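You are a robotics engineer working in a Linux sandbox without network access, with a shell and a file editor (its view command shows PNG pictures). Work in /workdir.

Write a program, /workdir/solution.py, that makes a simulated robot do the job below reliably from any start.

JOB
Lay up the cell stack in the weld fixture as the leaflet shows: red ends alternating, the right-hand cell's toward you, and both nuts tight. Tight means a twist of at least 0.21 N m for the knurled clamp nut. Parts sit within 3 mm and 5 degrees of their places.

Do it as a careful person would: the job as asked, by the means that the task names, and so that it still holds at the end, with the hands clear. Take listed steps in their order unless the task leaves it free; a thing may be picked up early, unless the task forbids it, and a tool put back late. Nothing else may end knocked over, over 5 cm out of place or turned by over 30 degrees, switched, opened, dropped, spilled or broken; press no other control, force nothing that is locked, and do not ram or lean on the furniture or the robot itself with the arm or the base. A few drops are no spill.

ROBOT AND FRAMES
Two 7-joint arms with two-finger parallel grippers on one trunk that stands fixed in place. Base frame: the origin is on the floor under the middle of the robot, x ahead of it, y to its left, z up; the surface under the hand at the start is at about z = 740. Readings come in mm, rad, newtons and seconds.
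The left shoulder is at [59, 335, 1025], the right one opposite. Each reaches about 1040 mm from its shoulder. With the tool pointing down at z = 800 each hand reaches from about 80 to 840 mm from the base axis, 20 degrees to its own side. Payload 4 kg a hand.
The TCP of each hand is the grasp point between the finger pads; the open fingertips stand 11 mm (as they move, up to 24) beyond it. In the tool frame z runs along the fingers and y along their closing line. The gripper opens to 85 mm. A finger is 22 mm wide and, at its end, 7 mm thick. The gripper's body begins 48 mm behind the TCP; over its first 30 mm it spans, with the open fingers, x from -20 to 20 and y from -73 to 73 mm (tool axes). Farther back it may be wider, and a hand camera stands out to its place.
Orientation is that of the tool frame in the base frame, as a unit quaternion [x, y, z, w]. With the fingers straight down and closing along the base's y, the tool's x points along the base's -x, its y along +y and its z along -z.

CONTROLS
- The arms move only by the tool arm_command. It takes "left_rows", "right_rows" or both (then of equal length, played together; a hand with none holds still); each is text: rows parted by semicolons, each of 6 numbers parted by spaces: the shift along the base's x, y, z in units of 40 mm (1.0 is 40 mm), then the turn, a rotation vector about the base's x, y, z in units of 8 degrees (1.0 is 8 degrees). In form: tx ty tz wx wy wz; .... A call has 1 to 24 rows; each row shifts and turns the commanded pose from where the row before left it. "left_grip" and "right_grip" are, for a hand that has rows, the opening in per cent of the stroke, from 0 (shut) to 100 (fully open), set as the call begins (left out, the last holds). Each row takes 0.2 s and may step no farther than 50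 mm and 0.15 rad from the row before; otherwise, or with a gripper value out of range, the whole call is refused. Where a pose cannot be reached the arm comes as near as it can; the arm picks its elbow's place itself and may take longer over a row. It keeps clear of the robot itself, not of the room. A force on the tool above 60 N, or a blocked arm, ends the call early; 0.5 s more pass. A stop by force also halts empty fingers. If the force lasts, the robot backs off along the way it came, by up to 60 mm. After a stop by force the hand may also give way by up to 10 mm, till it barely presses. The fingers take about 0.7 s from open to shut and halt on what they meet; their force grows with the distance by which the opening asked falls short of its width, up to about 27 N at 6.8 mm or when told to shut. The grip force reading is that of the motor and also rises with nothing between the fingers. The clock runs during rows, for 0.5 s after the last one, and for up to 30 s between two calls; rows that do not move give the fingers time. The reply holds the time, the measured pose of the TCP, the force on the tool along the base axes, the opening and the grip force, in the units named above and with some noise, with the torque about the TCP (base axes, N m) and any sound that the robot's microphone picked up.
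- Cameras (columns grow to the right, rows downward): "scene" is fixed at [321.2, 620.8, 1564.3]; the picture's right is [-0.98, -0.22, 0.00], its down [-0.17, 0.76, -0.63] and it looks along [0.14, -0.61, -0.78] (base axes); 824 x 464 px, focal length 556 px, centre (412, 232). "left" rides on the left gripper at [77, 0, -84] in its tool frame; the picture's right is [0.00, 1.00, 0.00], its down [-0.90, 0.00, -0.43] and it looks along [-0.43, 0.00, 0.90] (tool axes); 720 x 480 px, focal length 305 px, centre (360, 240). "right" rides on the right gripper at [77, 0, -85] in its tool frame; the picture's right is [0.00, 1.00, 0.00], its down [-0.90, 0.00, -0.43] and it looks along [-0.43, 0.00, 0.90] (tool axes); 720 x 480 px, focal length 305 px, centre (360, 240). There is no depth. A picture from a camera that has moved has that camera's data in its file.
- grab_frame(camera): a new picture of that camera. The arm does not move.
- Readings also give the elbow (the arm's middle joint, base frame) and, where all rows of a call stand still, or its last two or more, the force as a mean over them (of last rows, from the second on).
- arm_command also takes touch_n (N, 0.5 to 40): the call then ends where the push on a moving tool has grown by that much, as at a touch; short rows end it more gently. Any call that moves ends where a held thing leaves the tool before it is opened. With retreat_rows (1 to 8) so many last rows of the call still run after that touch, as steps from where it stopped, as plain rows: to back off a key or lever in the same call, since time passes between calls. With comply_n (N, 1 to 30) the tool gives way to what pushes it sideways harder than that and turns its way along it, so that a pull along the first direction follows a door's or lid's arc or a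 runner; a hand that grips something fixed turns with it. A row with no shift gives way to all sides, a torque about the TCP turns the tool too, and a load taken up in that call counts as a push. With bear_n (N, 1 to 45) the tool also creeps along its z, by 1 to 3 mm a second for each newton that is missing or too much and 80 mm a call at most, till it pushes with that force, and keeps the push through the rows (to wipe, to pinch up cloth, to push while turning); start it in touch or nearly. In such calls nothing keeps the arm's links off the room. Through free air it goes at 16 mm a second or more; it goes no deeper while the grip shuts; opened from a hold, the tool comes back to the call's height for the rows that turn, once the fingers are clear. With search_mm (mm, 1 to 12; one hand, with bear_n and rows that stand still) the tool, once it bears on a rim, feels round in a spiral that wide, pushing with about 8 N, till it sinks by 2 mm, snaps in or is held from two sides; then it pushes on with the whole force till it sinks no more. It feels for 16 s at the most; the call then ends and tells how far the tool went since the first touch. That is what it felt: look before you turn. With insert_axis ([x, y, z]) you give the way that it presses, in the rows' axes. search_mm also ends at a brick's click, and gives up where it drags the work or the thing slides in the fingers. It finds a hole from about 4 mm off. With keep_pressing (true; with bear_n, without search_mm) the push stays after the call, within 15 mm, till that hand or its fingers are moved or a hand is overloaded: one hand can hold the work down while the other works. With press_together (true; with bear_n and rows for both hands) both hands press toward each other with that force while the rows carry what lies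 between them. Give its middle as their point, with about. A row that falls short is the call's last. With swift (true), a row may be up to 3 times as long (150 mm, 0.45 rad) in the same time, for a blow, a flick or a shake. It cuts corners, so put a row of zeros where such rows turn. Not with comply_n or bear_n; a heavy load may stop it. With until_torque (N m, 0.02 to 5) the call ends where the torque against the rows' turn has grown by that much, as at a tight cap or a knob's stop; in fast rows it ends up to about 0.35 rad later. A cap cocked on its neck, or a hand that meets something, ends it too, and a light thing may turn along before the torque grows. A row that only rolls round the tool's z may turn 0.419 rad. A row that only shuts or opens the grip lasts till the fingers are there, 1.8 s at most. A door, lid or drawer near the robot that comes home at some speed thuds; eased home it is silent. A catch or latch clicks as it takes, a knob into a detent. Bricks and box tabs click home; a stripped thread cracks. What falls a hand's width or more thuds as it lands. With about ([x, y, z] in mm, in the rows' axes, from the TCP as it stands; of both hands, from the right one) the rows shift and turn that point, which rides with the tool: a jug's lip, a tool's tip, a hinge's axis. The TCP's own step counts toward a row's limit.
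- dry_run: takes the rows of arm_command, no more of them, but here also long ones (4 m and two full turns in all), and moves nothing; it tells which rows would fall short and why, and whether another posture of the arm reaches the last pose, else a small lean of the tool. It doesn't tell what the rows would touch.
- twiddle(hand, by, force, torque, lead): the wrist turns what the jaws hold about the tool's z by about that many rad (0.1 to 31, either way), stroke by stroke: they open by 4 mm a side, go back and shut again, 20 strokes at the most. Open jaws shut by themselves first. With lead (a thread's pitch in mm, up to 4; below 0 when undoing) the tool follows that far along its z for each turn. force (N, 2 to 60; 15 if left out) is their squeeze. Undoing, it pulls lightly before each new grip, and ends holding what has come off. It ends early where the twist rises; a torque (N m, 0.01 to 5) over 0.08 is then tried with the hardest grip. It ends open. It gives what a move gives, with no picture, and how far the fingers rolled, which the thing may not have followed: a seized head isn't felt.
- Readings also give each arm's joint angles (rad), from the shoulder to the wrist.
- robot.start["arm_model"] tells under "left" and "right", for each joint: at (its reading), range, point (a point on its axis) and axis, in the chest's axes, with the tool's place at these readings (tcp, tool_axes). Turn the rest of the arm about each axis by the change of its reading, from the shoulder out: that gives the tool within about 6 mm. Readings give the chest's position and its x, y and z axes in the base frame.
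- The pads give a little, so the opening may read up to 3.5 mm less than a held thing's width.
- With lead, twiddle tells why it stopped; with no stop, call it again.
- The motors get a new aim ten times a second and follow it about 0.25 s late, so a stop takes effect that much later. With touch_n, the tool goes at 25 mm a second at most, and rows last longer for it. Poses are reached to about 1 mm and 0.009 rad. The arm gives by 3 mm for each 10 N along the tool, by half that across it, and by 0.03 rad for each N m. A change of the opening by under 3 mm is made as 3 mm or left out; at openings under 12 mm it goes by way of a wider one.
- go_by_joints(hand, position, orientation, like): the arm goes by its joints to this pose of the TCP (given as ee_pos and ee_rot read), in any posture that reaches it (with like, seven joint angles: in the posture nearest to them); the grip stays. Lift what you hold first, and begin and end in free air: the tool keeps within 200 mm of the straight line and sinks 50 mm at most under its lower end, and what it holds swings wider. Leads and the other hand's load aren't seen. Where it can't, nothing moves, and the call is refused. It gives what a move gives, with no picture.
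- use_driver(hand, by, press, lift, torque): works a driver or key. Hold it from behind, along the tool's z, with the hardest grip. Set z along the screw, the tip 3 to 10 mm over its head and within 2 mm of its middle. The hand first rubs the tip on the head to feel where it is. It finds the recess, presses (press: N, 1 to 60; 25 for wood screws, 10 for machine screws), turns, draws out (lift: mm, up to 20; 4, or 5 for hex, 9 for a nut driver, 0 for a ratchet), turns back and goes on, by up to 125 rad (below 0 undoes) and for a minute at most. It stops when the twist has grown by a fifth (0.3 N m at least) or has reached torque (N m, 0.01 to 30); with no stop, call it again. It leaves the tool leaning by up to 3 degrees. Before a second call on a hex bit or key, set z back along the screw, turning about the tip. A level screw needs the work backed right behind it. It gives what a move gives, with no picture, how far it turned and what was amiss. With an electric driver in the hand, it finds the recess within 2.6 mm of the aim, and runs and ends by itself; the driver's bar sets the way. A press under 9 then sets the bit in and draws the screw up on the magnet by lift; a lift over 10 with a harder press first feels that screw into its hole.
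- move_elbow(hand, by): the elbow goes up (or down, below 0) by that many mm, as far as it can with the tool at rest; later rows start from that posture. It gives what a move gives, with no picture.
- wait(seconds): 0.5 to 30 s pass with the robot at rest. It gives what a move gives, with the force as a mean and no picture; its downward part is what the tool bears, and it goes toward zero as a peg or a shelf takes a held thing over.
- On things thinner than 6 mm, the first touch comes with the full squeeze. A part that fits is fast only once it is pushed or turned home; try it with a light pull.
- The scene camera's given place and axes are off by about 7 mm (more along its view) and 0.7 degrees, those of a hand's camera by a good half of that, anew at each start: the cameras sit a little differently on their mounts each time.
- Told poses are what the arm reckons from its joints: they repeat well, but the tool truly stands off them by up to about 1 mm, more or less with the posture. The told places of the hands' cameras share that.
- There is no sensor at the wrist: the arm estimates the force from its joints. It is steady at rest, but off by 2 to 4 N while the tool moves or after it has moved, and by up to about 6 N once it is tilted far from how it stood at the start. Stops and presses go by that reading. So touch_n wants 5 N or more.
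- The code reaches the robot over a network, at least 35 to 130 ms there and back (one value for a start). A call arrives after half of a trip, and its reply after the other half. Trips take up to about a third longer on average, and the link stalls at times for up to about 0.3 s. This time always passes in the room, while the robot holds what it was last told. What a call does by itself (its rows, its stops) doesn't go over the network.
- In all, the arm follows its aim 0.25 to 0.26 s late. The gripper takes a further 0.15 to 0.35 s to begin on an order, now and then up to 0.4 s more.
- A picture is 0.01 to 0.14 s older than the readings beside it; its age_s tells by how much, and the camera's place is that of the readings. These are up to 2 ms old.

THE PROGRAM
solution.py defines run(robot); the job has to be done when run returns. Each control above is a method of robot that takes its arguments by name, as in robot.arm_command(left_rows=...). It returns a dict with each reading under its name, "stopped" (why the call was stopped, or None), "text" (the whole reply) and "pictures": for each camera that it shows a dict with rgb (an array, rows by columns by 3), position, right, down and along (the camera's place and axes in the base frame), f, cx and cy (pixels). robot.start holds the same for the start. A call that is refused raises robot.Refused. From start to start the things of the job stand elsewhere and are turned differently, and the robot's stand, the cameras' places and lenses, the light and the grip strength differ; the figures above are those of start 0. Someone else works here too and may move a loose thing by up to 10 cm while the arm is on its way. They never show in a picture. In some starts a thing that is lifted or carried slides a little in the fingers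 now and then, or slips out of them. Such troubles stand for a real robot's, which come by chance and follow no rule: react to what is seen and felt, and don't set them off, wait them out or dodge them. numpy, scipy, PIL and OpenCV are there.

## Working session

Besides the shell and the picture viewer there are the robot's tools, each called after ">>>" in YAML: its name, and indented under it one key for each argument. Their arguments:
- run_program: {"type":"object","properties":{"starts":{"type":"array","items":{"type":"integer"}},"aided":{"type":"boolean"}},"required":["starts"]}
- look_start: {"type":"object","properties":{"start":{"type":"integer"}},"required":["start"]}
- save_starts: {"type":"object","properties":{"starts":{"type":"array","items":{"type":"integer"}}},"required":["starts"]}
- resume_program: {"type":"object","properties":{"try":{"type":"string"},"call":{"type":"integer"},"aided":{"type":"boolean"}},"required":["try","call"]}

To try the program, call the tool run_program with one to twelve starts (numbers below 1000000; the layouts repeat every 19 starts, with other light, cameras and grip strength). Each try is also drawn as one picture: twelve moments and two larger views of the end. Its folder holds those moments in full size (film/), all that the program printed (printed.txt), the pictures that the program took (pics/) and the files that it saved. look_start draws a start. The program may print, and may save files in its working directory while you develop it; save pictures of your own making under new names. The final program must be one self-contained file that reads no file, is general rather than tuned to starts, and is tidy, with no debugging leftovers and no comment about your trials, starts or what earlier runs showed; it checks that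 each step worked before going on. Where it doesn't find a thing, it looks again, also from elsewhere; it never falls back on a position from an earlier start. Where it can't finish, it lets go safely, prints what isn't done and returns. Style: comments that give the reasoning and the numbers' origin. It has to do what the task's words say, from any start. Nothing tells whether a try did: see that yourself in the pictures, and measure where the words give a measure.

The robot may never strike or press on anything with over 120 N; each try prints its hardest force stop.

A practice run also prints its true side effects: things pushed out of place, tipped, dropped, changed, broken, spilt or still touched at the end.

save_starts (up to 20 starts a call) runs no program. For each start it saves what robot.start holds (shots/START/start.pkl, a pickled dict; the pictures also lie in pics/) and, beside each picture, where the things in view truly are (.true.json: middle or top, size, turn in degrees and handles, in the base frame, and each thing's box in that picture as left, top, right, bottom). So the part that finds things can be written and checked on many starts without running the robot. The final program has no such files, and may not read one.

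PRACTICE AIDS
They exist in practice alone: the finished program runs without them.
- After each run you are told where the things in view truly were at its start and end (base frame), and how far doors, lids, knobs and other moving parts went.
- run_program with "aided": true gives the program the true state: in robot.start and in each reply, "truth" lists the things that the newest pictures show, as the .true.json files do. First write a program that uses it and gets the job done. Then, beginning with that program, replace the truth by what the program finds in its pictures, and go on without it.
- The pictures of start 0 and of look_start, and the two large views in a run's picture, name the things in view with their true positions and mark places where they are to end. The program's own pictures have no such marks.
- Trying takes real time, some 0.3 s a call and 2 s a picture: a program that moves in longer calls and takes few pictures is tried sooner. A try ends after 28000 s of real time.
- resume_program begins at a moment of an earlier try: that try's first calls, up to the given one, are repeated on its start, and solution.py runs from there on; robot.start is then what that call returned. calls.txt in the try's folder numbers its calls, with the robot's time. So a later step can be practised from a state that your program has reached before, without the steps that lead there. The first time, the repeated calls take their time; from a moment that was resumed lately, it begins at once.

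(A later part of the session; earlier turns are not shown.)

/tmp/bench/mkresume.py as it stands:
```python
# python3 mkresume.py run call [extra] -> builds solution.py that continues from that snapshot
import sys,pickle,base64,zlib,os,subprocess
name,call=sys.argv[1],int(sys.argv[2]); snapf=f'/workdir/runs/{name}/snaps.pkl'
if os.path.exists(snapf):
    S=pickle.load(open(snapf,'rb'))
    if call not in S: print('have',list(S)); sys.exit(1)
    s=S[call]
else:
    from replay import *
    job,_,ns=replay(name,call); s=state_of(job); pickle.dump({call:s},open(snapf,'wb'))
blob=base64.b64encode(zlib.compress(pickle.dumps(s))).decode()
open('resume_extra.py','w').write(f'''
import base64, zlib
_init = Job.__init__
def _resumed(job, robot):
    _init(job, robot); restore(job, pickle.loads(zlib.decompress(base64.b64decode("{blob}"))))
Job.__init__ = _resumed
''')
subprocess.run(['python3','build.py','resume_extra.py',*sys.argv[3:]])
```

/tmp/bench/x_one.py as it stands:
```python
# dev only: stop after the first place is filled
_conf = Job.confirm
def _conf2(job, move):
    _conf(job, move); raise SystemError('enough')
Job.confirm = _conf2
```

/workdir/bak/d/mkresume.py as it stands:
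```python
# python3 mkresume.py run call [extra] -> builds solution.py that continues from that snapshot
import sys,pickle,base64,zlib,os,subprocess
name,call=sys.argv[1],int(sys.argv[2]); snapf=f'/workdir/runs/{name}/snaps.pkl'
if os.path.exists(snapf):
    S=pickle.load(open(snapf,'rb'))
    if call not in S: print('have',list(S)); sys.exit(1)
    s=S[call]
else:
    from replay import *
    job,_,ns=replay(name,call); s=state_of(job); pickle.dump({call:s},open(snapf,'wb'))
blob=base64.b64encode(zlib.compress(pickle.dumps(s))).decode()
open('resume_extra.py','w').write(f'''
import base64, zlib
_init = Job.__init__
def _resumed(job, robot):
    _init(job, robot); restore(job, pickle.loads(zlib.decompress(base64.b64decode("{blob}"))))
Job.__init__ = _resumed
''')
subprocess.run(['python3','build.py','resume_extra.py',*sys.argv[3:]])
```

```bash
cd /workdir/dev; ls; cat p80*.py
```

```text
base.py
build.py
cases.pkl
cv.py
dimfit.py
dims.py
e1.py
e2.py
e3.py
e4.py
e5.py
ed.py
ed2.py
fall.py
lg.sh
lg2.sh
lib.py
lint.py
mkresume.py
mont.py
old_p20.txt
p10_core.py
p20_shape.py
p30_kinds.py
p40_view.py
p50_hand.py
p60_bench.py
p65_fallen.py
p70_plan.py
p80_job.py
p90_dbg.py
replay.py
resume_extra.py
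t1.py
t10.py
t11.py
t12.py
t13.py
t14.py
t15.py
t2.py
t20.py
t21.py
t22.py
t23.py
t24.py
t25.py
t26.py
t27.py
t28.py
t29.py
t3.py
t30.py
t31.py
t32.py
t33.py
t34.py
t35.py
t36.py
t37.py
t4.py
t40.py
t41.py
t42.py
t43.py
t43b.py
t44.py
t45.py
t46.py
t47.py
t48.py
t49.py
t5.py
t50.py
t51.py
t52.py
t53.py
t54.py
t55.py
t56.py
t57.py
t58.py
t59.py
t6.py
t60.py
t61.py
t62.py
t63.py
t64.py
t65.py
t66.py
t67.py
t68.py
t7.py
t70.py
t71.py
t72.py
t73.py
t74.py
t75.py
t76.py
t77.py
t78.py
t79.py
t8.py
t80.py
t81.py
t82.py
t83.py
t84.py
t9.py
tape.py
tb.sh
tp.py
tx.py
v0.py
v1.py
x_drop.py
x_farm.py
x_one.py
x_piv.py
x_post.py


# ---------------------------------------------------------------- the job

class Job:
    def __init__(self, robot):
        self.robot = robot
        self.hands = [Hand(robot, 'right'), Hand(robot, 'left')]
        self.bench = Bench()
        self.steps = make_steps()
        self.places = [place for step in self.steps for place in step]
        self.fixture = None
        self.busy = None        # the hand that is out over the bench
        self.move = None        # the move that it is making
        self.in_vain = 0        # searches in a row that found nothing

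    # ------------------------------------------------------------ looking round

    def park(self, hand):
        hand.travel(hand.rest, OPEN)

    def other(self, hand):
        return self.hands[hand is self.hands[0]]

    def use(self, hand):
        """Only one hand is over the bench at a time."""
        if self.busy is not hand:
            self.park(self.other(hand))
        self.busy = hand
        if hand.twisted:
            self.park(hand)

    def look(self, hand, target, height, yaw, lean=0.0):
        """A picture of a point. It is of use even if the arm doesn't quite get there."""
        self.use(hand)
        for more in range(0, 200, 30):
            T = hand.overlooking(target, height + more, yaw, lean)
            if not self.bench.of(LEAFLET) or clearance([T], (OPEN,), solids(self.bench.others())) > 8:
                break
        with contextlib.suppress(Trouble):
            hand.travel(T, OPEN)
        return hand.picture()

    def spot_fixture(self, views):
        """The fixture's rough pose from these pictures, or else from new ones of the bench."""
        stations = [(hand, np.array([x, 150 * hand.sign, BENCH_Z])) for x in (550, 400, 700) for hand in self.hands]
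        while True:
            found = [one for view in views for one in guesses(view, FIXTURE, BENCH_Z, np.arange(-28, 29, 4), 1)]
            log('spot', [(round(s, 2), show(T)) for s, T in found])  # dbg
            if found:
                return max(found, key=lambda one: one[0])[1]
            if not stations:
                raise Trouble('the weld fixture is not to be seen')
            views = [self.look(*stations.pop(0), 380, 0)]

    def calibrate(self, hand, T):
        """Measures a hand's camera against the fixture, seen from three sides. A right fit
        meets about 0.7 of the edges."""
        for turn in (0, 15, 30):
            views = [self.look(hand, carry(T, (0, 0, 30)), 260, hand.sign * (yaw + turn), lean)
                     for yaw, lean in ((5, 15), (90, 0), (180, -20))]
            errors, T, quality = calibrate(views, self.spot_fixture(views[::-1][:1 + turn]))
            log('calibrated', hand.side, errors, quality, show(T))  # dbg
            if quality > 0.5:
                break
        else:
            raise Trouble('the weld fixture could not be measured')
        if self.fixture is None:
            self.fixture = Thing(FIXTURE, pose((*T[:2, 3], BENCH_Z), yaw_of(T)), loose=False)
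            self.bench.things.append(self.fixture)
        hand.errors = np.r_[errors, self.fixture.pose[:3, 3] - T[:3, 3]]
        for view in views:
            view.correct(hand.errors)
        return views

    def sweep(self, hand, turn=0):
        """Pictures of a hand's half of the bench: behind the fixture, the rack, and the front."""
        s, middle = hand.sign, self.fixture.pose[:3, 3]
        back, front = ((200, 420), (420, 170)) if s > 0 else ((0, -260), (-290, -60))
        stations = [((120, y, 0), 320, 180 - turn, -22) for y in back] + [((40, 270 * s, 50), 290, 5 + turn, 0)]
        stations += [((-150, y, 0), 320, 5 + turn, -8) for y in front]
        return [self.look(hand, middle + at, height, s * yaw, lean) for at, height, yaw, lean in stations]

    def survey(self):
        T = self.spot_fixture([View(self.robot.start['pictures'][hand.side], OPEN, hand.errors) for hand in self.hands])
        views = []
        for hand in self.hands:
            views += self.calibrate(hand, T) + self.sweep(hand)
            T = self.fixture.pose
        self.bench.take_in(views)
        for rack in RACKS:
            self.bench.add_rack(rack, views)
        self.bench.find_leaflet()
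        for hand in self.hands:
            hand.far_x = T[0, 3] + 120
        for kind in self.bench.missing():
            self.search(kind)

    def search_round(self, kind, near):
        """Looks at a spot from four sides for a missing thing, standing or fallen. A true sighting
        of a fallen one scores 0.3 to 0.6, others up to 0.2; one far off the spot is looked at again.
        After searches in vain, it looks from other sides and tries for weaker sightings too."""
        for last in (False, True):
            hand = min(self.hands, key=lambda hand: norm(hand.shoulder - near) - 120 * (hand is self.busy))
            views = [self.look(hand, near, 280, hand.sign * (yaw - 15 * self.in_vain), 11) for yaw in (275, 185, 95, 5)]
            self.bench.take_in(views)
            self.bench.find_leaflet()
            if kind not in self.bench.missing():
                return
            score, thing = fallen_sighting(views, kind, self.bench, near, 180)
            log('  sighting', kind.name, near, round(score, 2), show(thing.pose), 'TRUTH', true_near(views[-1].truth, kind, thing.pose) or true_all(views[-1].truth, kind))  # dbg
            if score > 0.26 - 0.04 * self.in_vain and (last or norm(thing.middle[:2] - near[:2]) < 70):
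                self.bench.things.append(thing)
                return
            if score < 0.15:
                return
            near = np.r_[thing.middle[:2], BENCH_Z]

    def search(self, kind):
        """Looks for a missing thing where one was lost, and then all over the bench."""
        bench = self.bench
        for _ in range(3):
            if bench.lost[kind] and kind in bench.missing():
                self.search_round(kind, bench.lost[kind].pop())
        for turn in (0, 70):
            if kind in bench.missing():
                views = [view for hand in self.hands for view in self.sweep(hand, turn + 20 * self.in_vain)]
                bench.take_in(views)
                for spot in hunches(views, kind, bench):
                    if kind in bench.missing():
                        self.search_round(kind, spot)
        bench.lost[kind].clear()

    # ------------------------------------------------------------ taking up

    def inspect(self, move):
        """Looks at a standing thing from close above, and tells whether all there is as was planned for."""
        hand, thing = move.hand, move.thing
        before, known = thing.pose, list(self.bench.things)
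        yaw = hand.numbers(pick_pose(hand, move.grasp, before))[5]
        # From a little to one side, a tall thing shows its face, and with that its lean.
        aside = pose(yaw=yaw)[:3, 1] * (55 if thing.kind.height > 50 else 0)
        aside *= np.sign(aside @ (hand.shoulder - thing.top))
        thing.views = [self.look(hand, thing.top + aside, 200, yaw, min(max(move.grasp.lean, -12), 12))]
        self.bench.check(thing.views, thing, close=True)
        self.bench.take_in(thing.views)
        change = inv(before) @ thing.pose
        log('  inspect', self.bench.things == known, show(change))  # dbg
        return self.bench.things == known and norm(change[:3, 3]) < 5 and norm(turn_of(change)) < 5

    def approach(self, move):
        """Brings the open fingers close to a thing, and measures it once more from there."""
        hand, grasp, thing = move.hand, move.grasp, move.thing
        kind, views = thing.kind, thing.views
        self.bench.stir(thing)
        hand.travel(pick_pose(hand, grasp, thing.pose) @ grasp.way[0], opening(grasp.span, PICK_PLAY))
        close = hand.picture()
        spread = (1.5, 1.5, 1.5, 1, 1, 1) if move.rescue else known_spread(kind)
        T, edges = settle([*views, close], kind, thing.pose, spread, 2.5, self.bench.others(thing))
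        log('  hover', edges, round(colour_at(close, kind, T, True), 2), show(inv(thing.pose) @ T), show(T))  # dbg
        # Metal mirrors the black gripper from here, so edges have to tell: 0.4 or more are met if it is there.
        if edges[-1] < 0.22 and not move.rescue and self.bench.uncovered(close, thing).mean() > 0.7:
            raise Trouble('the %s is no longer where it was' % kind.name)
        thing.pose = move.origin = T

    def grab(self, move):
        """Feels the open fingers round a thing, and shuts them."""
        hand, grasp, thing = move.hand, move.grasp, move.thing
        tool = pick_pose(hand, grasp, thing.pose)
        way = [tool @ step for step in grasp.way]
        hand.move(way[0] @ pose(-3 * grasp.out))
        for n, goal in enumerate(way[1:]):
            if hand.feel(goal, 15.0 if n else 7.0) and (inv(goal) @ hand.tool)[:3, 3] @ grasp.out > 2.5:
                hand.move(way[0])
                raise Trouble('the fingers met something beside the %s' % thing.kind.name)
            log('  way', bool(hand.reply['stopped']), show(inv(goal) @ hand.tool), hand.force) if move.rescue else 0  # dbg
        if grasp.sink and not hand.reply['stopped']:
            hand.feel(way[-1] @ pose(-grasp.sink * grasp.out), 5.0, 1.0)
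        hand.grip(0)
        log('  gripped', hand.width, hand.reply[hand.side + '_finger_force'], hand.force, show(inv(tool) @ hand.tool))  # dbg
        # On these hard things the pads give by 1 mm at the most; a bridge may also turn between them.
        if not grasp.width - (4 if thing.kind is BRIDGE else 2) < hand.width < grasp.span + 2.5:
            self.back_out(move)
            raise Trouble('the fingers did not shut on the %s as they should' % thing.kind.name)
        hand.hold = grasp.squared(grasp.pose @ inv(thing.pose @ grasp.pick) @ hand.tool)
        hand.load, hand.held_width, thing.loose = thing, min(hand.width, grasp.width), False

    def back_out(self, move):
        """Leaves a thing as it was, after the fingers have shut on it."""
        hand, grasp = move.hand, move.grasp
        hand.load = None
        hand.grip(opening(max(grasp.span, hand.width), PICK_PLAY))
        hand.move(hand.aim @ grasp.way[0])

    def lift(self, move):
        """A fallen thing may be caught under something, so it is lifted by feel."""
        hand, thing = move.hand, move.thing
        if not move.rescue:
            hand.move(shifted(hand.aim, 30 * Z), 10.0)
            return
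        planner, start = Planner(self.hands, self.bench, thing), hand.aim
        if hand.feel(shifted(start, planner.way_out(move.grasp)), 16 + 10 * thing.kind.mass):
            hand.feel(start)
            self.back_out(move)
            thing.loose = True
            raise Trouble('the %s is caught on something' % thing.kind.name)
        note('lifted', move, hand.picture())  # dbg
        move.origin = planner.refuge(hand, move.grasp, move.origin)

    def stand_up(self, move):
        hand, arc = move.hand, rising(move.origin)
        hand.follow([hand.aim] + swung(arc, hand.hold, move.swing))
        self.let_go(move, arc[-1])

    def shove(self, thing):
        """Pushes a thing that the fingers can't get round, if there is a way to."""
        for cost, hand, width, first, last, press in Planner(self.hands, self.bench, thing).pushes()[:12]:
            self.use(hand)
            if hand.allows([hand.aloft(first), first, last, hand.aloft(last)]):
                log('SHOVE', thing.kind.name, hand.side, round(cost, 1), width, press, hand.numbers(first), hand.numbers(last))  # dbg
                self.bench.snags.append(first)
                self.bench.stir(thing)
                hand.travel(shifted(first, 30 * Z), width)
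                if press:
                    hand.feel(shifted(first, -32 * Z))
                    hand.command(hand.line(shifted(hand.aim, (last - first)[:3, 3]), 3.0), bear_n=press)
                elif not hand.feel(first):
                    hand.feel(last, 14 + 10 * thing.kind.mass)
                log('  shoved', hand.reply['stopped'], hand.numbers(hand.aim), hand.force)  # dbg
                thing.pose = shifted(thing.pose, (hand.tool - first)[:3, 3] * (1, 1, 0))
                self.bench.forget(thing)
                # Where the tool was aimed shows only once it is free again.
                hand.command(hand.line(shifted(hand.aim, 20 * Z if press else 6 * unit((first - last)[:3, 3])), 8.0))
                hand.aim = hand.tool
                hand.move(hand.aloft(hand.aim), 15.0)
                raise Trouble('the %s had to be pushed from where it lay' % thing.kind.name)

    # ------------------------------------------------------------ handing over

    def meet(self, move):
        """Holds the thing out where the other hand can take it, and gives that hand's move."""
        giver, taker = move.hand, self.other(move.hand)
        planner = Planner(self.hands, self.bench, move.thing)
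        for _, T, taking in planner.meetings(giver, giver.hold, giver.width, planner.takings(taker, move.place))[:12]:
            take, leave = T @ taking.grasp.pose, taking.goal @ taking.grasp.pose
            log('  meeting', show(T), gshow(taking.grasp), giver.numbers(T @ giver.hold), taker.numbers(take))  # dbg
            if giver.allows([giver.aloft(giver.aim), T @ giver.hold]):
                giver.travel(T @ giver.hold)
                if taker.allows([take @ pose((0, 0, -100)), take]):
                    taking.origin = planner.refuge(taker, taking.grasp, move.origin)
                    return taking
        raise Trouble('the %s could not be handed over' % move.thing.kind.name)

    def hand_over(self, move):
        """Gives the thing to the other hand. As it may have swung in the first one, it is
        measured from there and from two places on the other's way."""
        taking = self.meet(move)
        giver, taker, thing, grasp = move.hand, taking.hand, move.thing, taking.grasp
        views, fingers = [giver.picture()], [(make_fingers(giver.width), giver.tool)]
        take = thing.pose @ grasp.pose
< truncated lines 384-441 >
        return seen

    def let_go(self, move, T, loose=True):
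        """Opens the fingers from a thing that is to rest at T, and draws them off it."""
        hand, grasp = move.hand, move.grasp
        move.thing.pose, move.thing.loose, hand.load = T, loose, None
        hand.grip(opening(grasp.width, PUT_PLAY))
        hand.move(shifted(hand.aim, (grasp.depth + 10) * (T @ grasp.side)[:3, 2]), 8.0)

    def set_down(self, move, T):
        """Sets a thing on the mat, or back in its rack, and lets go when that bears it."""
        hand = move.hand
        hand.travel(shifted(T @ hand.hold, 45 * Z))
        self.gauge(move, hand.picture())
        hand.move(shifted(T @ hand.hold, 35 * Z))
        hand.feel(shifted(T @ hand.hold, -4 * Z))
        log('  set down', show(inv(T) @ hand.tool @ inv(hand.hold)), hand.force)  # dbg
        self.let_go(move, T)

    def line_up(self, move, offset):
        """Brings the thing to just over its guides, and gives its goal as seen from there."""
        hand, entry = move.hand, move.place.entry
        # A sheet first stops where the camera sees its foot against the fixture's plain floor.
        first = (move.goal @ move.grasp.frame)[:3, :3] @ ((35, 0, 30) if move.thing.kind in SHEETS else (0, 0, 20))
        hand.travel(shifted(move.goal @ hand.hold, first + entry * Z))
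        self.gauge(move, hand.picture())
        seen = shifted(move.goal, offset)
        # Small moves end up to 1 mm off, so it closes in till one ends well.
        for height in (12, 8, 5, 3):
            hand.move(shifted(seen @ hand.hold, (entry + height) * Z))
            seen = shifted(self.sight(move), offset)
            miss = inv(seen) @ move.thing.pose
            if height < 12 and norm(miss[:2, 3]) < 0.5 and tilt_of(miss) < 0.5:
                break
        return seen

    def insert(self, move):
        """Feeds a thing into its place by feel. If it catches, it is lifted, measured again and
        tried a little to one side, in steps that are less than the play of its guides."""
        hand, place, kind = move.hand, move.place, move.thing.kind
        obstacles = solids(self.bench.others(move.thing))
        widths = move.grasp.width, opening(move.grasp.width, PUT_PLAY)
        slotted = kind in (*SHEETS, CELL)
        offsets = [(0, y, 0) for y in (0, 0, 0.8, -0.8)] + [(x, 0, 0) for x in (-1.4, 1.4, -2.8, 2.8)]
        for n in range(len(offsets)):
            if slotted and (n in (1, 4) or n == 0 and move.rescue):
                self.witness(move)
            seen = self.line_up(move, offsets.pop(0))
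            # Beside a neighbour the fingers can't follow a cell to the floor; it slides the last bit.
            short = next((z for z in range(25) if kind is not CELL
                          or clearance([shifted(move.goal @ hand.hold, z * Z)], widths, obstacles) > 1), 25)
            hand.feel(shifted(seen @ hand.hold, (short or -3) * Z), 8.0)
            left = (inv(seen) @ hand.tool @ inv(hand.hold))[2, 3]
            log('  fed', bool(hand.reply['stopped']), 'short', short, show(inv(seen) @ hand.tool @ inv(hand.hold)), hand.force)  # dbg
            if left < short + min(place.entry / 2, 6):
                break
            log('  CAUGHT')  # dbg
            hand.move(shifted(hand.aim, (place.entry + 20 - left) * Z), 8.0)
            # Unless it has missed the mouth of a narrow slot, it is more likely off in x, the camera's depth.
            unlikely = 0 if slotted and left > place.entry - 15 else 1
            offsets.sort(key=lambda offset: offset[unlikely] != 0)
        else:
            raise Trouble('the %s did not go in' % place.name)
        place.move = move
        if kind is NUT:
            self.tighten(move)
        self.let_go(move, shifted(move.goal, -place.thread * Z), loose=False)

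    def twiddle(self, hand, by, torque):
        """Turns a nut down, and tells whether the twist rose. The stud is M8, so 1.25 mm a turn."""
        hand.call(self.robot.twiddle, hand=hand.side, by=by, force=20, torque=torque, lead=1.25)
        hand.aim = hand.tool
        log('  twiddle', torque, hand.reply.get('fingers rolled'), hand.reply['stopped'], hand.numbers(hand.aim))  # dbg
        return bool(hand.reply['stopped'])

    def tighten(self, move):
        """Spins a nut down till it stops twice running at 0.3 N m. As the wrist's reading of a twist
        can be 0.2 N m off, it then gets a last turn up to 0.45 N m or till the pads slip."""
        hand, stops = move.hand, []
        hand.load = None
        tight = shifted(move.goal @ move.grasp.pose, -move.place.thread * Z)
        while len(stops) < 8 and stops[-2:] != [True, True]:
            stops.append(self.twiddle(hand, 31, 0.3))
            # The open fingers go back onto the stud's axis, 3 mm up for the turns of the next call.
            level = pose(tight[:3, 3] + 3 * Z, yaw_of(hand.aim)) @ DOWN
            hand.follow([hand.aim, level, level])
        self.twiddle(hand, 1.5, 0.45)

    def press(self, move):
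        """Pushes a thing that stands proud down into its guides, one finger each side of its middle."""
        hand, thing = move.hand, move.thing
        tools = [thing.pose @ pose((0, 0, thing.kind.height + fingertip(45)), yaw_of(move.grasp.side) + turn) @ DOWN
                 for turn in (90, -90)]
        tool = min(tools, key=lambda tool: strain(hand, tool, thing.kind))
        hand.travel(shifted(tool, 8 * Z), 45)
        hand.feel(shifted(tool, (move.goal[2, 3] - thing.pose[2, 3] - 4) * Z), 14.0)
        hand.move(shifted(hand.aim, 25 * Z))

    def seated(self, move):
        """Looks whether a thing sits in its place, and measures it."""
        hand, thing, place = move.hand, move.thing, move.place
        seat = min(place.seats(self.fixture.pose), key=lambda T: norm(turn_of(inv(T) @ thing.pose)))
        self.use(hand)
        yaw = hand.numbers(move.goal @ move.grasp.pose)[5]
        thing.views = [self.look(hand, thing.top + pose(yaw=yaw)[:3, 1] * aside, 170, yaw) for aside in (-45, 45)]
        return self.bench.seated(thing, seat, place.entry + place.thread)

    def confirm(self, move):
        """Checks a thing in its place, and helps it home if it stands proud. If it doesn't get
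        there, it counts as loose again."""
        place, thing = move.place, move.thing
        for attempt in range(3):
            if self.seated(move):
                thing.views = []
                return
            over = norm(thing.pose[:2, 3] - move.goal[:2, 3]) < 4
            if thing not in self.bench.things or not over or thing.kind in BUSBARS or attempt == 2:
                break
            if thing.kind is NUT:
                move.hand.travel(thing.pose @ move.grasp.pose, opening(move.grasp.width, PICK_PLAY))
                self.tighten(move)
            else:
                self.press(move)
        place.move, place.doubts, thing.loose = None, place.doubts + 1, True
        raise Trouble('the %s does not sit right' % place.name)

    # ------------------------------------------------------------ the steps

    def choose(self, moves):
        """The cheapest of the moves that the arm's joints allow."""
        for move in sorted(moves, key=lambda move: move.cost)[:12]:
            hand, take, leave = move.hand, pick_pose(move.hand, move.grasp, move.thing.pose), move.goal @ move.grasp.pose
            self.use(hand)
            up, over = (hand.aloft(shifted(T, (CLEAR_Z - at[2, 3]) * Z)) for T, at in ((take, move.thing.pose), (leave, move.goal)))
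            onward = [up, over, shifted(leave, (move.place.entry + 15 if move.place else 15) * Z), leave]
            if move.grasp.use == 'raise':
                onward = swung(rising(move.thing.pose), move.grasp.pose, move.swing)[5::5]
            if hand.allows([hand.aloft(take), take] + onward[:1 if move.relay else None]):
                return move
            log('  not allowed', hand.side, hand.numbers(take), hand.numbers(leave))  # dbg
        return None

    def best_move(self, planners, place):
        """A move in two parts takes longer, so it is weighed only where the direct ones are awkward."""
        moves = [move for planner in planners for move in planner.direct(place)]
        return (self.choose([move for move in moves if move.cost < AWKWARD])
                or self.choose([move for move in moves if move.cost >= AWKWARD]
                               + [move for planner in planners for move in planner.indirect(place)]))

    def find(self, places):
        """Searches for what has been lost, and for what is needed next if there is none."""
        bench, kinds = self.bench, [place.kind for place in places]
        for kind in bench.missing():
            if bench.lost[kind] or kind is kinds[0] and not bench.loose(kind):
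                self.search(kind)
        self.in_vain = 0 if any(map(bench.loose, kinds)) else self.in_vain + 1
        if self.in_vain:
            raise Trouble('no %s was found' % kinds[0].name)

    def adopt(self, places):
        """A thing may have dropped right into its place; then it only has to be checked there."""
        for place in places:
            for thing in self.bench.loose(place.kind):
                if place.doubts < 2 and place.guides(thing, self.fixture.pose):
                    for move in sorted(Planner(self.hands, self.bench, thing).arrivals(place), key=lambda move: move.cost):
                        log('ADOPT', place.name, show(thing.pose))  # dbg
                        place.move, thing.pose, thing.loose = move, move.goal, False
                        self.confirm(move)
                        return True
        return False

    def plan(self, places):
        """The next move toward filling one of these places. What has fallen may be in the way of
        the rest, so it goes first if it can."""
        bench = self.bench
        planners = functools.lru_cache(None)(lambda thing: Planner(self.hands, bench, thing))
        for thing in hemmed_in(self.hands, bench, self.fixture.pose, self.places) if places[0].kind not in SMALL else ():
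            place = next(place for place in self.places if place.kind is thing.kind)
            move = self.choose(planners(thing).staging(place)) or self.choose(planners(thing).clearing())
            if move:
                return move
            if thing.fallen:
                self.shove(thing)
        for fallen, place in itertools.product((True, False), places):
            move = self.best_move([planners(thing) for thing in bench.loose(place.kind) if thing.fallen == fallen], place)
            if move:
                return move
        thing = max((thing for place in places for thing in bench.loose(place.kind)), key=lambda thing: thing.fallen * thing.middle[2])
        move = self.choose(planners(thing).clearing())
        if move:
            return move
        if thing.fallen or thing.kind not in SHEETS:
            self.shove(thing)
        bench.forget(thing)
        raise Trouble('the %s could not be taken as it lay' % thing.kind.name)

    def advance(self, places):
        """Makes one move toward filling one of these places."""
        self.find(places)
        if self.adopt(places):
            return
        move = self.move = self.plan(places)
        log(move.place.name if move.place else 'STAGE ' + move.thing.kind.name, 'RESCUE' * move.rescue, 'RELAY' * move.relay, move.hand.side, 'cost %.1f' % move.cost, gshow(move.grasp), show(move.thing.pose), '->', show(move.goal))  # dbg
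        if not move.rescue and not self.inspect(move):
            return
        # The try is held against this grasp till it has succeeded, so that another is chosen next.
        self.bench.snags.append(pick_pose(move.hand, move.grasp, move.thing.pose))
        self.approach(move)
        self.grab(move)
        if move.grasp.use == 'raise':
            self.stand_up(move)
            return
        self.lift(move)
        if move.relay:
            move = self.hand_over(move)
        if move.place:
            self.insert(move)
            self.confirm(move)
        else:
            self.set_down(move, move.goal)
        self.bench.snags.pop()

    def tidy_up(self):
        """After each move, done or not: what is still held is put down, and what has left the
        fingers, or lies and may have been stirred by them, will have to be found again."""
        hand, move, self.move = self.busy, self.move, None
        for _ in range(3):
            if hand.load and not hand.lost_load():
                with contextlib.suppress(Trouble):
                    self.set_down(move, move.origin)
        held, hand.load = hand.load, None
        if held and not hand.lost_load():
            # The arm can't get there, so the thing is lowered onto whatever is under it.
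            hand.feel(shifted(hand.aim, (BENCH_Z - hand.aim[2, 3]) * Z))
            hand.grip(opening(hand.width, PICK_PLAY))
        if held:
            held.pose = hand.tool @ inv(hand.hold)
        for thing in [thing for thing in self.bench.things if thing is held or thing.fallen and not thing.views]:
            self.bench.forget(thing)

    def work(self, step):
        """Fills the places of one step. They are all looked at again if there was trouble meanwhile,
        and in the last step, whose parts only lie in their windows."""
        troubles, doubtful = 0, list(step) * (step is self.steps[-1])
        for _ in range(8 * len(step) + MOST_TROUBLES):
            snapshot(self)  # dbg
            places = [place for place in step if not place.move]
            if not places and not doubtful:
                return
            try:
                if places:
                    self.advance(places)
                else:
                    self.confirm(doubtful.pop().move)
            except Trouble as trouble:
                print('Trouble:', trouble)
                log('TROUBLE', trouble)  # dbg
                troubles, doubtful = troubles + 1, list(step)
            self.tidy_up()
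            if troubles > MOST_TROUBLES or self.in_vain > 2:
                break
        raise Trouble('a step could not be finished')

    def do(self):
        try:
            self.survey()
            for step in self.steps:
                self.work(step)
        except Trouble as trouble:
            print('Giving up:', trouble)
        for hand in self.hands:
            with contextlib.suppress(Trouble):
                self.park(hand)
        left = [place.name for place in self.places if not place.move]
        print('Not in place: ' + ', '.join(left) if left else 'The stack is laid up and both nuts are tight.')


MOST_TROUBLES = 15      # in one step


def run(robot):
    robot = Recorder(robot)  # dbg
    try:  # dbg
        Job(robot).do()  # dbg
    except Exception:  # dbg
        import traceback; log(traceback.format_exc()); print('CRASH')  # dbg
    finally:  # dbg
        robot.save()  # dbg
    return  # dbg
    Job(robot).do()
```

```bash
cd /workdir/dev; cat p50*.py
```

```text
# ---------------------------------------------------------------- the arms

class Trouble(Exception):
    """A step did not work out as it should."""


class FellShort(Trouble):
    """An arm's joints did not get it to its aim."""


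DOWN = pose(pitch=180)
UPPER_ARM, FOREARM, WRIST = 421.0, 314.0, 309.5     # shoulder, elbow, wrist, TCP (from arm_model)
ARM = UPPER_ARM + FOREARM - 15                      # the elbow is never quite straight
FOLDED = 265.0                                      # the same with the elbow 4 degrees short of its stop
OPEN = 85.0
CLEAR_Z = BENCH_Z + 150     # 20 mm over the studs and the finished stack
# The last joint turns the tool through 350 degrees from the forearm's line. The elbow swings
# outward more readily than inward, which puts the middle of that a little under a half turn.
MID_TURN = 167.5
# A hand rests out of the other's way and higher than the leaflet, with its upper arm well off the
# vertical, where the shoulder could flip. The joint angles are those with the elbow straight up.
REST, REST_JOINTS = (450, 480, 1080, 0, 0, 90), [-0.35, 0.25, 0.0, 1.45, 0.0, 1.44, 1.92]


def stance(numbers):
    """A tool pose from its place, its lean (a level rotation vector) and its turn, in degrees."""
    return nudge([*numbers[:5], 0]) @ pose(yaw=numbers[5]) @ DOWN


class Hand:
    """One arm. Its aim is kept in the frame of its own camera's pictures, so that what is seen
    can be commanded directly, whatever the told poses are off by."""

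    def __init__(self, robot, side):
        self.robot, self.side = robot, side
        self.sign = 1 if side == 'left' else -1
        self.shoulder = np.array([59, 335 * self.sign, 1025.0])
        self.rest = stance(np.multiply(REST, (1, self.sign) * 3))
        self.errors = np.zeros(12)          # see View.correct
        self.told_error = np.zeros(3)
        self.far_x = math.inf               # it crosses the bench no farther out than this
        self.load = self.hold = None        # the thing it holds, and the tool's pose in that thing's frame
        self.held_width = 0.0
        self.note(robot.start)
        self.aim = self.tool

    def note(self, reply):
        self.reply = reply
        self.width = reply[self.side + '_width']
        self.joints = np.degrees(reply[self.side + '_joint angles'])
        self.force = np.array(reply[self.side + '_wrist_force'], float)  # dbg

    def call(self, control, **arguments):
        """Runs one of the robot's controls that move the arm."""
        try:
            self.note(control(**arguments))
        except self.robot.Refused as refusal:
            raise Trouble('a move of the %s arm was refused: %s' % (self.side, refusal))

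    @property
    def tool(self):
        """The measured pose of the TCP."""
        T = pose(self.reply[self.side + '_ee_pos'] + self.told_error)
        T[:3, :3] = Rotation.from_quat(self.reply[self.side + '_ee_rot']).as_matrix()
        return T

    def numbers(self, T, near=None):
        """The inverse of stance, with the turn counted near a given one, or else so that the last
        joint is within its range. The forearm points some 30 degrees inward as a rule."""
        axis = np.cross(-Z, T[:3, 2])
        lean = axis / max(norm(axis), 1e-9) * math.degrees(math.atan2(norm(axis), -T[2, 2]))
        near = self.sign * (self.turn(T) - 30) if near is None else near
        return np.array([*T[:3, 3], *lean[:2], near + wrap(yaw_of(nudge([0, 0, 0, *-lean]) @ T) - near)])

    @property
    def stand(self):
        """The numbers of the aim, with the turn counted as the last joint is wound now."""
        return self.numbers(self.aim, self.sign * (150 - self.joints[6]))

    def wrist(self, T):
        """Where the wrist is for a tool pose, from the shoulder."""
        return T[:3, 3] - WRIST * T[:3, 2] - self.shoulder

    def slack(self, T, mass=0.0):
        """By how many mm a tool pose is within the arm's length and, with a load of so many kg,
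        within its strength: the shoulder stalls at a moment of about 3500 kg mm, toward which the
        arm's own 4.2 kg count at the wrist (three quarters) and at the TCP."""
        tool, wrist = T[:3, 3] - self.shoulder, self.wrist(T)
        moment = 3.13 * norm(wrist[:2]) + (1.04 + mass) * norm(tool[:2])
        return min(ARM - norm(wrist), (3400 - moment) / 4.2)

    def turn(self, T):
        """The tool's turn from the forearm as seen along the tool, with the elbow straight up."""
        wrist = self.wrist(T)
        way, far = unit(wrist), norm(wrist)
        along = (UPPER_ARM ** 2 - FOREARM ** 2 + far ** 2) / (2 * far)
        elbow = along * way + math.sqrt(max(UPPER_ARM ** 2 - along ** 2, 0)) * unit(Z - way * way[2])
        x, y, _ = (wrist - elbow) @ T[:3, :3]
        return MID_TURN + wrap(self.sign * math.degrees(math.atan2(-y, -x)) - MID_TURN)

    def turn_left(self, T):
        """About how many degrees the last joint is from the nearer end of its range."""
        return MID_TURN - abs(self.turn(T) - MID_TURN)

    def in_reach(self, T, about, mass=0.0, most=60):
        """The pose leant about a point, wrist toward the shoulder, till the arm is long enough."""
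        axis = unit(np.cross(T[:3, 2], about - self.shoulder))
        for lean in range(most + 1):
            leant = nudge([*about, *axis * lean]) @ shifted(T, -about)
            if self.slack(leant, mass) >= 0:
                break
        return leant

    def aloft(self, T):
        """The pose over T at which the fingers and their load clear all that is on the bench."""
        bulk = solids([(make_gripper(round(self.width)), np.eye(4))] + ([(self.load.kind, inv(self.hold))] if self.load else []))
        for _ in range(3):
            T = shifted(T, max(0, CLEAR_Z - bounds(moved(bulk, T))[0][:, 2].min()) * Z)
            T = self.in_reach(T, T[:3, 3], self.load.kind.mass if self.load else 0)
        return T

    def path(self, goals, pace):
        """Poses, one for each row, from the aim through goals given as numbers. A leg starts and
        ends gently; a row is at most pace mm long, and turns by a fifth as many degrees."""
        poses = [self.aim]
        for a, b in zip([self.stand, *goals], goals):
            length = max(norm(b[:3] - a[:3]), 5 * norm(b[3:] - a[3:])) / pace
            count = math.ceil(length) + (2 if length > 1.3 else 1)
            steps = np.minimum(np.minimum(np.arange(count), np.arange(count)[::-1]) + 1, 2)
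            poses += [stance(a + (b - a) * share) for share in np.cumsum(steps) / steps.sum()]
        return poses

    @staticmethod
    def rows(poses):
        return ';'.join(' '.join('%.6f' % n for n in (*(b[:3, 3] - a[:3, 3]) / 40, *turn_of(b @ inv(a)) / 8))
                        for a, b in zip(poses, poses[1:]))

    def command(self, poses, width=None, **options):
        """Plays the poses as rows. Tells whether they ran to their end."""
        if width is not None:
            options[self.side + '_grip'] = float(np.clip(100 * width / OPEN, 0, 100))
        for i in range(0, len(poses) - 1, 24):
            part = poses[i:i + 25]
            self.call(self.robot.arm_command, **{self.side + '_rows': self.rows(part)}, **options)
            self.aim = part[-1]
            if self.reply['stopped']:
                self.aim = self.tool
            if self.load and self.lost_load():
                raise Trouble('the %s slipped out of the fingers' % self.load.kind.name)
            if self.reply['stopped']:
                return False
        return True

    def lost_load(self):
        return self.width < self.held_width - 2

    def follow(self, poses, width=None):
        """Goes through free air, and checks that it got there."""
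        if not self.command(poses, width):
            raise Trouble('the %s arm was stopped: %s' % (self.side, self.reply['stopped']))
        miss = inv(self.aim) @ self.tool
        if norm(miss[:3, 3]) > 8 or norm(turn_of(miss)) > 3:
            log('  SHORT', self.side, self.numbers(self.aim), show(miss), self.joints)  # dbg
            self.aim = self.tool
            raise FellShort('the %s arm fell short of its aim' % self.side)

    def line(self, goal, pace):
        """The path to a pose close by, turning the short way round."""
        return self.path([self.numbers(goal, self.stand[5])], pace)

    def move(self, goal, pace=30.0, width=None):
        self.follow(self.line(goal, pace), width)

    def feel(self, goal, force=7.0, pace=4.0):
        """Goes slowly toward a pose, and tells whether it touched something on the way."""
        return not self.command(self.line(goal, pace), touch_n=force)

    def cross(self, goal, width):
        """Goes to over a pose at a clear height. A long way or turn keeps off the leaflet."""
        ends = self.stand, self.numbers(self.aloft(goal), self.numbers(goal)[5])
        long = norm((ends[1] - ends[0])[[0, 1, 5]] * (1, 1, 2)) > 120
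        way = [np.r_[self.far_x, end[1:]] for end in ends if long and end[0] > self.far_x]
        self.follow([self.aim] + [self.aloft(T) for T in self.path([*way, ends[1]], 33.0)[1:]], width)

    def travel(self, goal, width=None):
        """Goes up, across and down to a pose; the fingers change their opening up there."""
        change = self.numbers(goal, self.stand[5]) - self.stand
        if width is None and norm(change[:2]) < 10 and norm(change[3:]) < 10:
            self.move(goal)
            return
        if norm(self.aloft(self.aim) - self.aim) > 1:
            self.move(self.aloft(self.aim))
        if self.twisted and not self.load:
            self.untwist()
        try:
            self.cross(goal, width)
        except FellShort:
            self.untwist()
            self.cross(goal, width)
        if norm(self.aim - goal) > 1:
            self.move(goal)

    @property
    def twisted(self):
        """Whether the shoulder or the wrist has flipped over, which leaves it little range."""
        return np.abs(self.joints[[0, 2]]).max() > 100 or abs(self.joints[4]) > 150 or self.joints[5] < 0

    def untwist(self):
        """Goes to rest by the joints, if there is a way. That may sag by 50 mm, so it starts from high up."""
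        log('  UNTWIST', self.side, self.joints, self.stand, self.load.kind.name if self.load else '')  # dbg
        with contextlib.suppress(FellShort):
            self.move(self.aloft(shifted(self.aim, max(REST[2] - self.aim[2, 3], 0) * Z)))
        if self.aloft(shifted(self.aim, -50 * Z))[2, 3] < self.aim[2, 3] - 49:
            with contextlib.suppress(Trouble):
                self.call(self.robot.go_by_joints, hand=self.side, position=self.rest[:3, 3].tolist(), like=REST_JOINTS,
                          orientation=Rotation.from_matrix(self.rest[:3, :3]).as_quat().tolist())
                self.aim = self.tool
        log('  untwisted', self.joints, self.stand)  # dbg

    def grip(self, width):
        self.command([self.aim] * 2, width)

    def allows(self, goals):
        """Asks the robot whether its joints can follow a way through these poses."""
        poses = self.path([self.numbers(goal) for goal in goals], 400.0)
        with contextlib.suppress(self.robot.Refused):       # a way that is too long to be asked about
            return 'fall short' not in self.robot.dry_run(**{self.side + '_rows': self.rows(poses[:25])})['text']
        return True

    def picture(self):
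        view = View(self.robot.grab_frame(camera=self.side)['pictures'][self.side], self.width, self.errors)
        self.told_error = self.told_error + view.tool[:3, 3] - self.tool[:3, 3]
        self.aim = view.tool
        if self.load:
            self.load.pose = view.tool @ inv(self.hold)
        return view

    def overlooking(self, target, height, yaw, lean=0.0):
        """A pose from which the camera, so many mm above a point, has it in the open part of its
        picture, between the fingers and the near edge."""
        T = pose(yaw=yaw) @ pose(pitch=-lean) @ DOWN
        sight = T[:3, :3] @ MOUNT[:3, :3] @ (0, -0.2, 1)
        T = shifted(T, target + sight * height / sight[2] - T[:3, :3] @ MOUNT[:3, 3])
        return self.aloft(self.in_reach(T, target))
```

```bash
cd /workdir/dev; grep -n "def seated" -A32 p60*.py; cat x_one.py; cat t84.py; cat mkresume.py; ls -d ../runs/* 2>/dev/null | tail -12; ls ..
```

```text
266:    def seated(self, thing, seat, proud):
267-        """Measures a thing that should be at its seat, but may stand up to so many mm proud of it.
268-        The job allows 3 mm and 5 degrees; a nut has to be down to within its last turn. Only the
269-        top is in sight, so that is what counts."""
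270-        kind, views = thing.kind, thing.views
271-        spread = (2, 1.5, 3, 1, 1.5, 3 if kind.period else 1e-3) if kind is not NUT else (0.5, 0.5, 3, 0.3, 0.3, 1e-3)
272-        fits = [settle(views, kind, shifted(seat, z * Z), spread, 3, self.others(thing))
273-                for z in np.arange(0, min(proud, 30) + 1, 4)]
274-        T, edges = max(fits, key=lambda one: one[1].mean())
275-        miss = inv(seat) @ T
276-        score = edges.mean() * max(colour_at(view, kind, T, alone=True) for view in views)
277-        log('  seated', edges, round(score, 2), show(miss), np.array([f[1].mean() for f in fits]))  # dbg
278-        thing.pose = T
279-        if score < 0.25:
280-            self.forget(thing)
281-            return False
282-        return norm(carry(miss, kind.height * Z)[:2]) < 2.5 and norm(turn_of(miss)) < 4.5 and miss[2, 3] < (1.2 if kind is NUT else 2.5)
283-
284-    def missing(self):
285-        return [kind for kind in PARTS if len(self.of(kind)) < kind.count]
286-
287-    def take_in(self, views):
288-        """Brings the record of the standing things up to date from new pictures."""
289-        for view in views:
290-            points = self.GRID[:, :, 0]
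291-            self.bare |= ((view.read(view.colour('bench'), view.project(points)) > 127)
292-                          & view.looks_down_on(points, 55))
293-        for thing in [thing for thing in self.things if thing.loose and not thing.fallen]:
294-            self.check([view for view in views if self.judges(view, thing)], thing)
295-        known = len(self.things)
296-        for kind in self.missing():
297-            found = [one for view in views for one in sightings(view, kind, self.others())]
298-            for score, T in sorted(found, key=lambda one: -one[0]):
# dev only: stop after the first place is filled
MOST_TROUBLES = 5
_conf = Job.confirm
def _conf2(job, move):
    _conf(job, move); raise SystemError('enough')
Job.confirm = _conf2
# nut truth after each twiddle
import sys,pickle,numpy as np
for run in sys.argv[1:]:
    tape=pickle.load(open(f'../runs/{run}/tape.pkl','rb')); print(run)
    for i,(n,kw,r) in enumerate(tape):
        if n=='twiddle' and isinstance(r,dict):
            h=kw['hand']; p=np.array(r[h+'_ee_pos']); t=r.get('truth') or []
            nuts=[th for th in (t['things'] if isinstance(t,dict) else t) if 'nut' in th['name'] and np.linalg.norm(np.array(th['centre'])[:2]-p[:2])<40]
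            print('  ',i,kw['torque'],r['fingers rolled'],r.get('strokes'),(r['stopped'] or '')[:22],p,round(np.degrees(r[h+'_joint angles'][6])),[(th['centre'][2],th['yaw']) for th in nuts],r[h+'_width'])
# python3 mkresume.py RUN:CALL ... [extra.py] -> builds solution.py that continues from these snapshots (chosen by the clock)
import sys,pickle,base64,zlib,os,subprocess
out={}
for a in [a for a in sys.argv[1:] if ':' in a]:
    name,call=a.split(':'); call=int(call); S=pickle.load(open(f'/workdir/runs/{name}/snaps.pkl','rb'))
    if call not in S: print(name,'have',list(S)); sys.exit(1)
    tape=[r for n,k,r in pickle.load(open(f'/workdir/runs/{name}/tape.pkl','rb')) if isinstance(r,dict)]
    t=next(r['t'] for r in tape[call::-1] if 't' in r); out[t]=S[call]; print(a,t)
blob=base64.b64encode(zlib.compress(pickle.dumps(out))).decode()
open('resume_extra.py','w').write(f'''
import base64, zlib
_init = Job.__init__
def _resumed(job, robot):
    S = pickle.loads(zlib.decompress(base64.b64decode("{blob}")))
    _init(job, robot); restore(job, S[min(S, key=lambda t: abs(t - robot.start['t']))])
Job.__init__ = _resumed
''')
subprocess.run(['python3','build.py','resume_extra.py',*[a for a in sys.argv[1:] if ':' not in a]])
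../runs/040_start62
../runs/040_start63
../runs/040_start64
../runs/040_start66
../runs/042_start103
../runs/042_start111
../runs/042_start128
../runs/042_start130
../runs/042_start131
../runs/042_start139
../runs/043_start139
../runs/044_start139
bak
dev
pics
runs
shots
solution.py
start0
v
```

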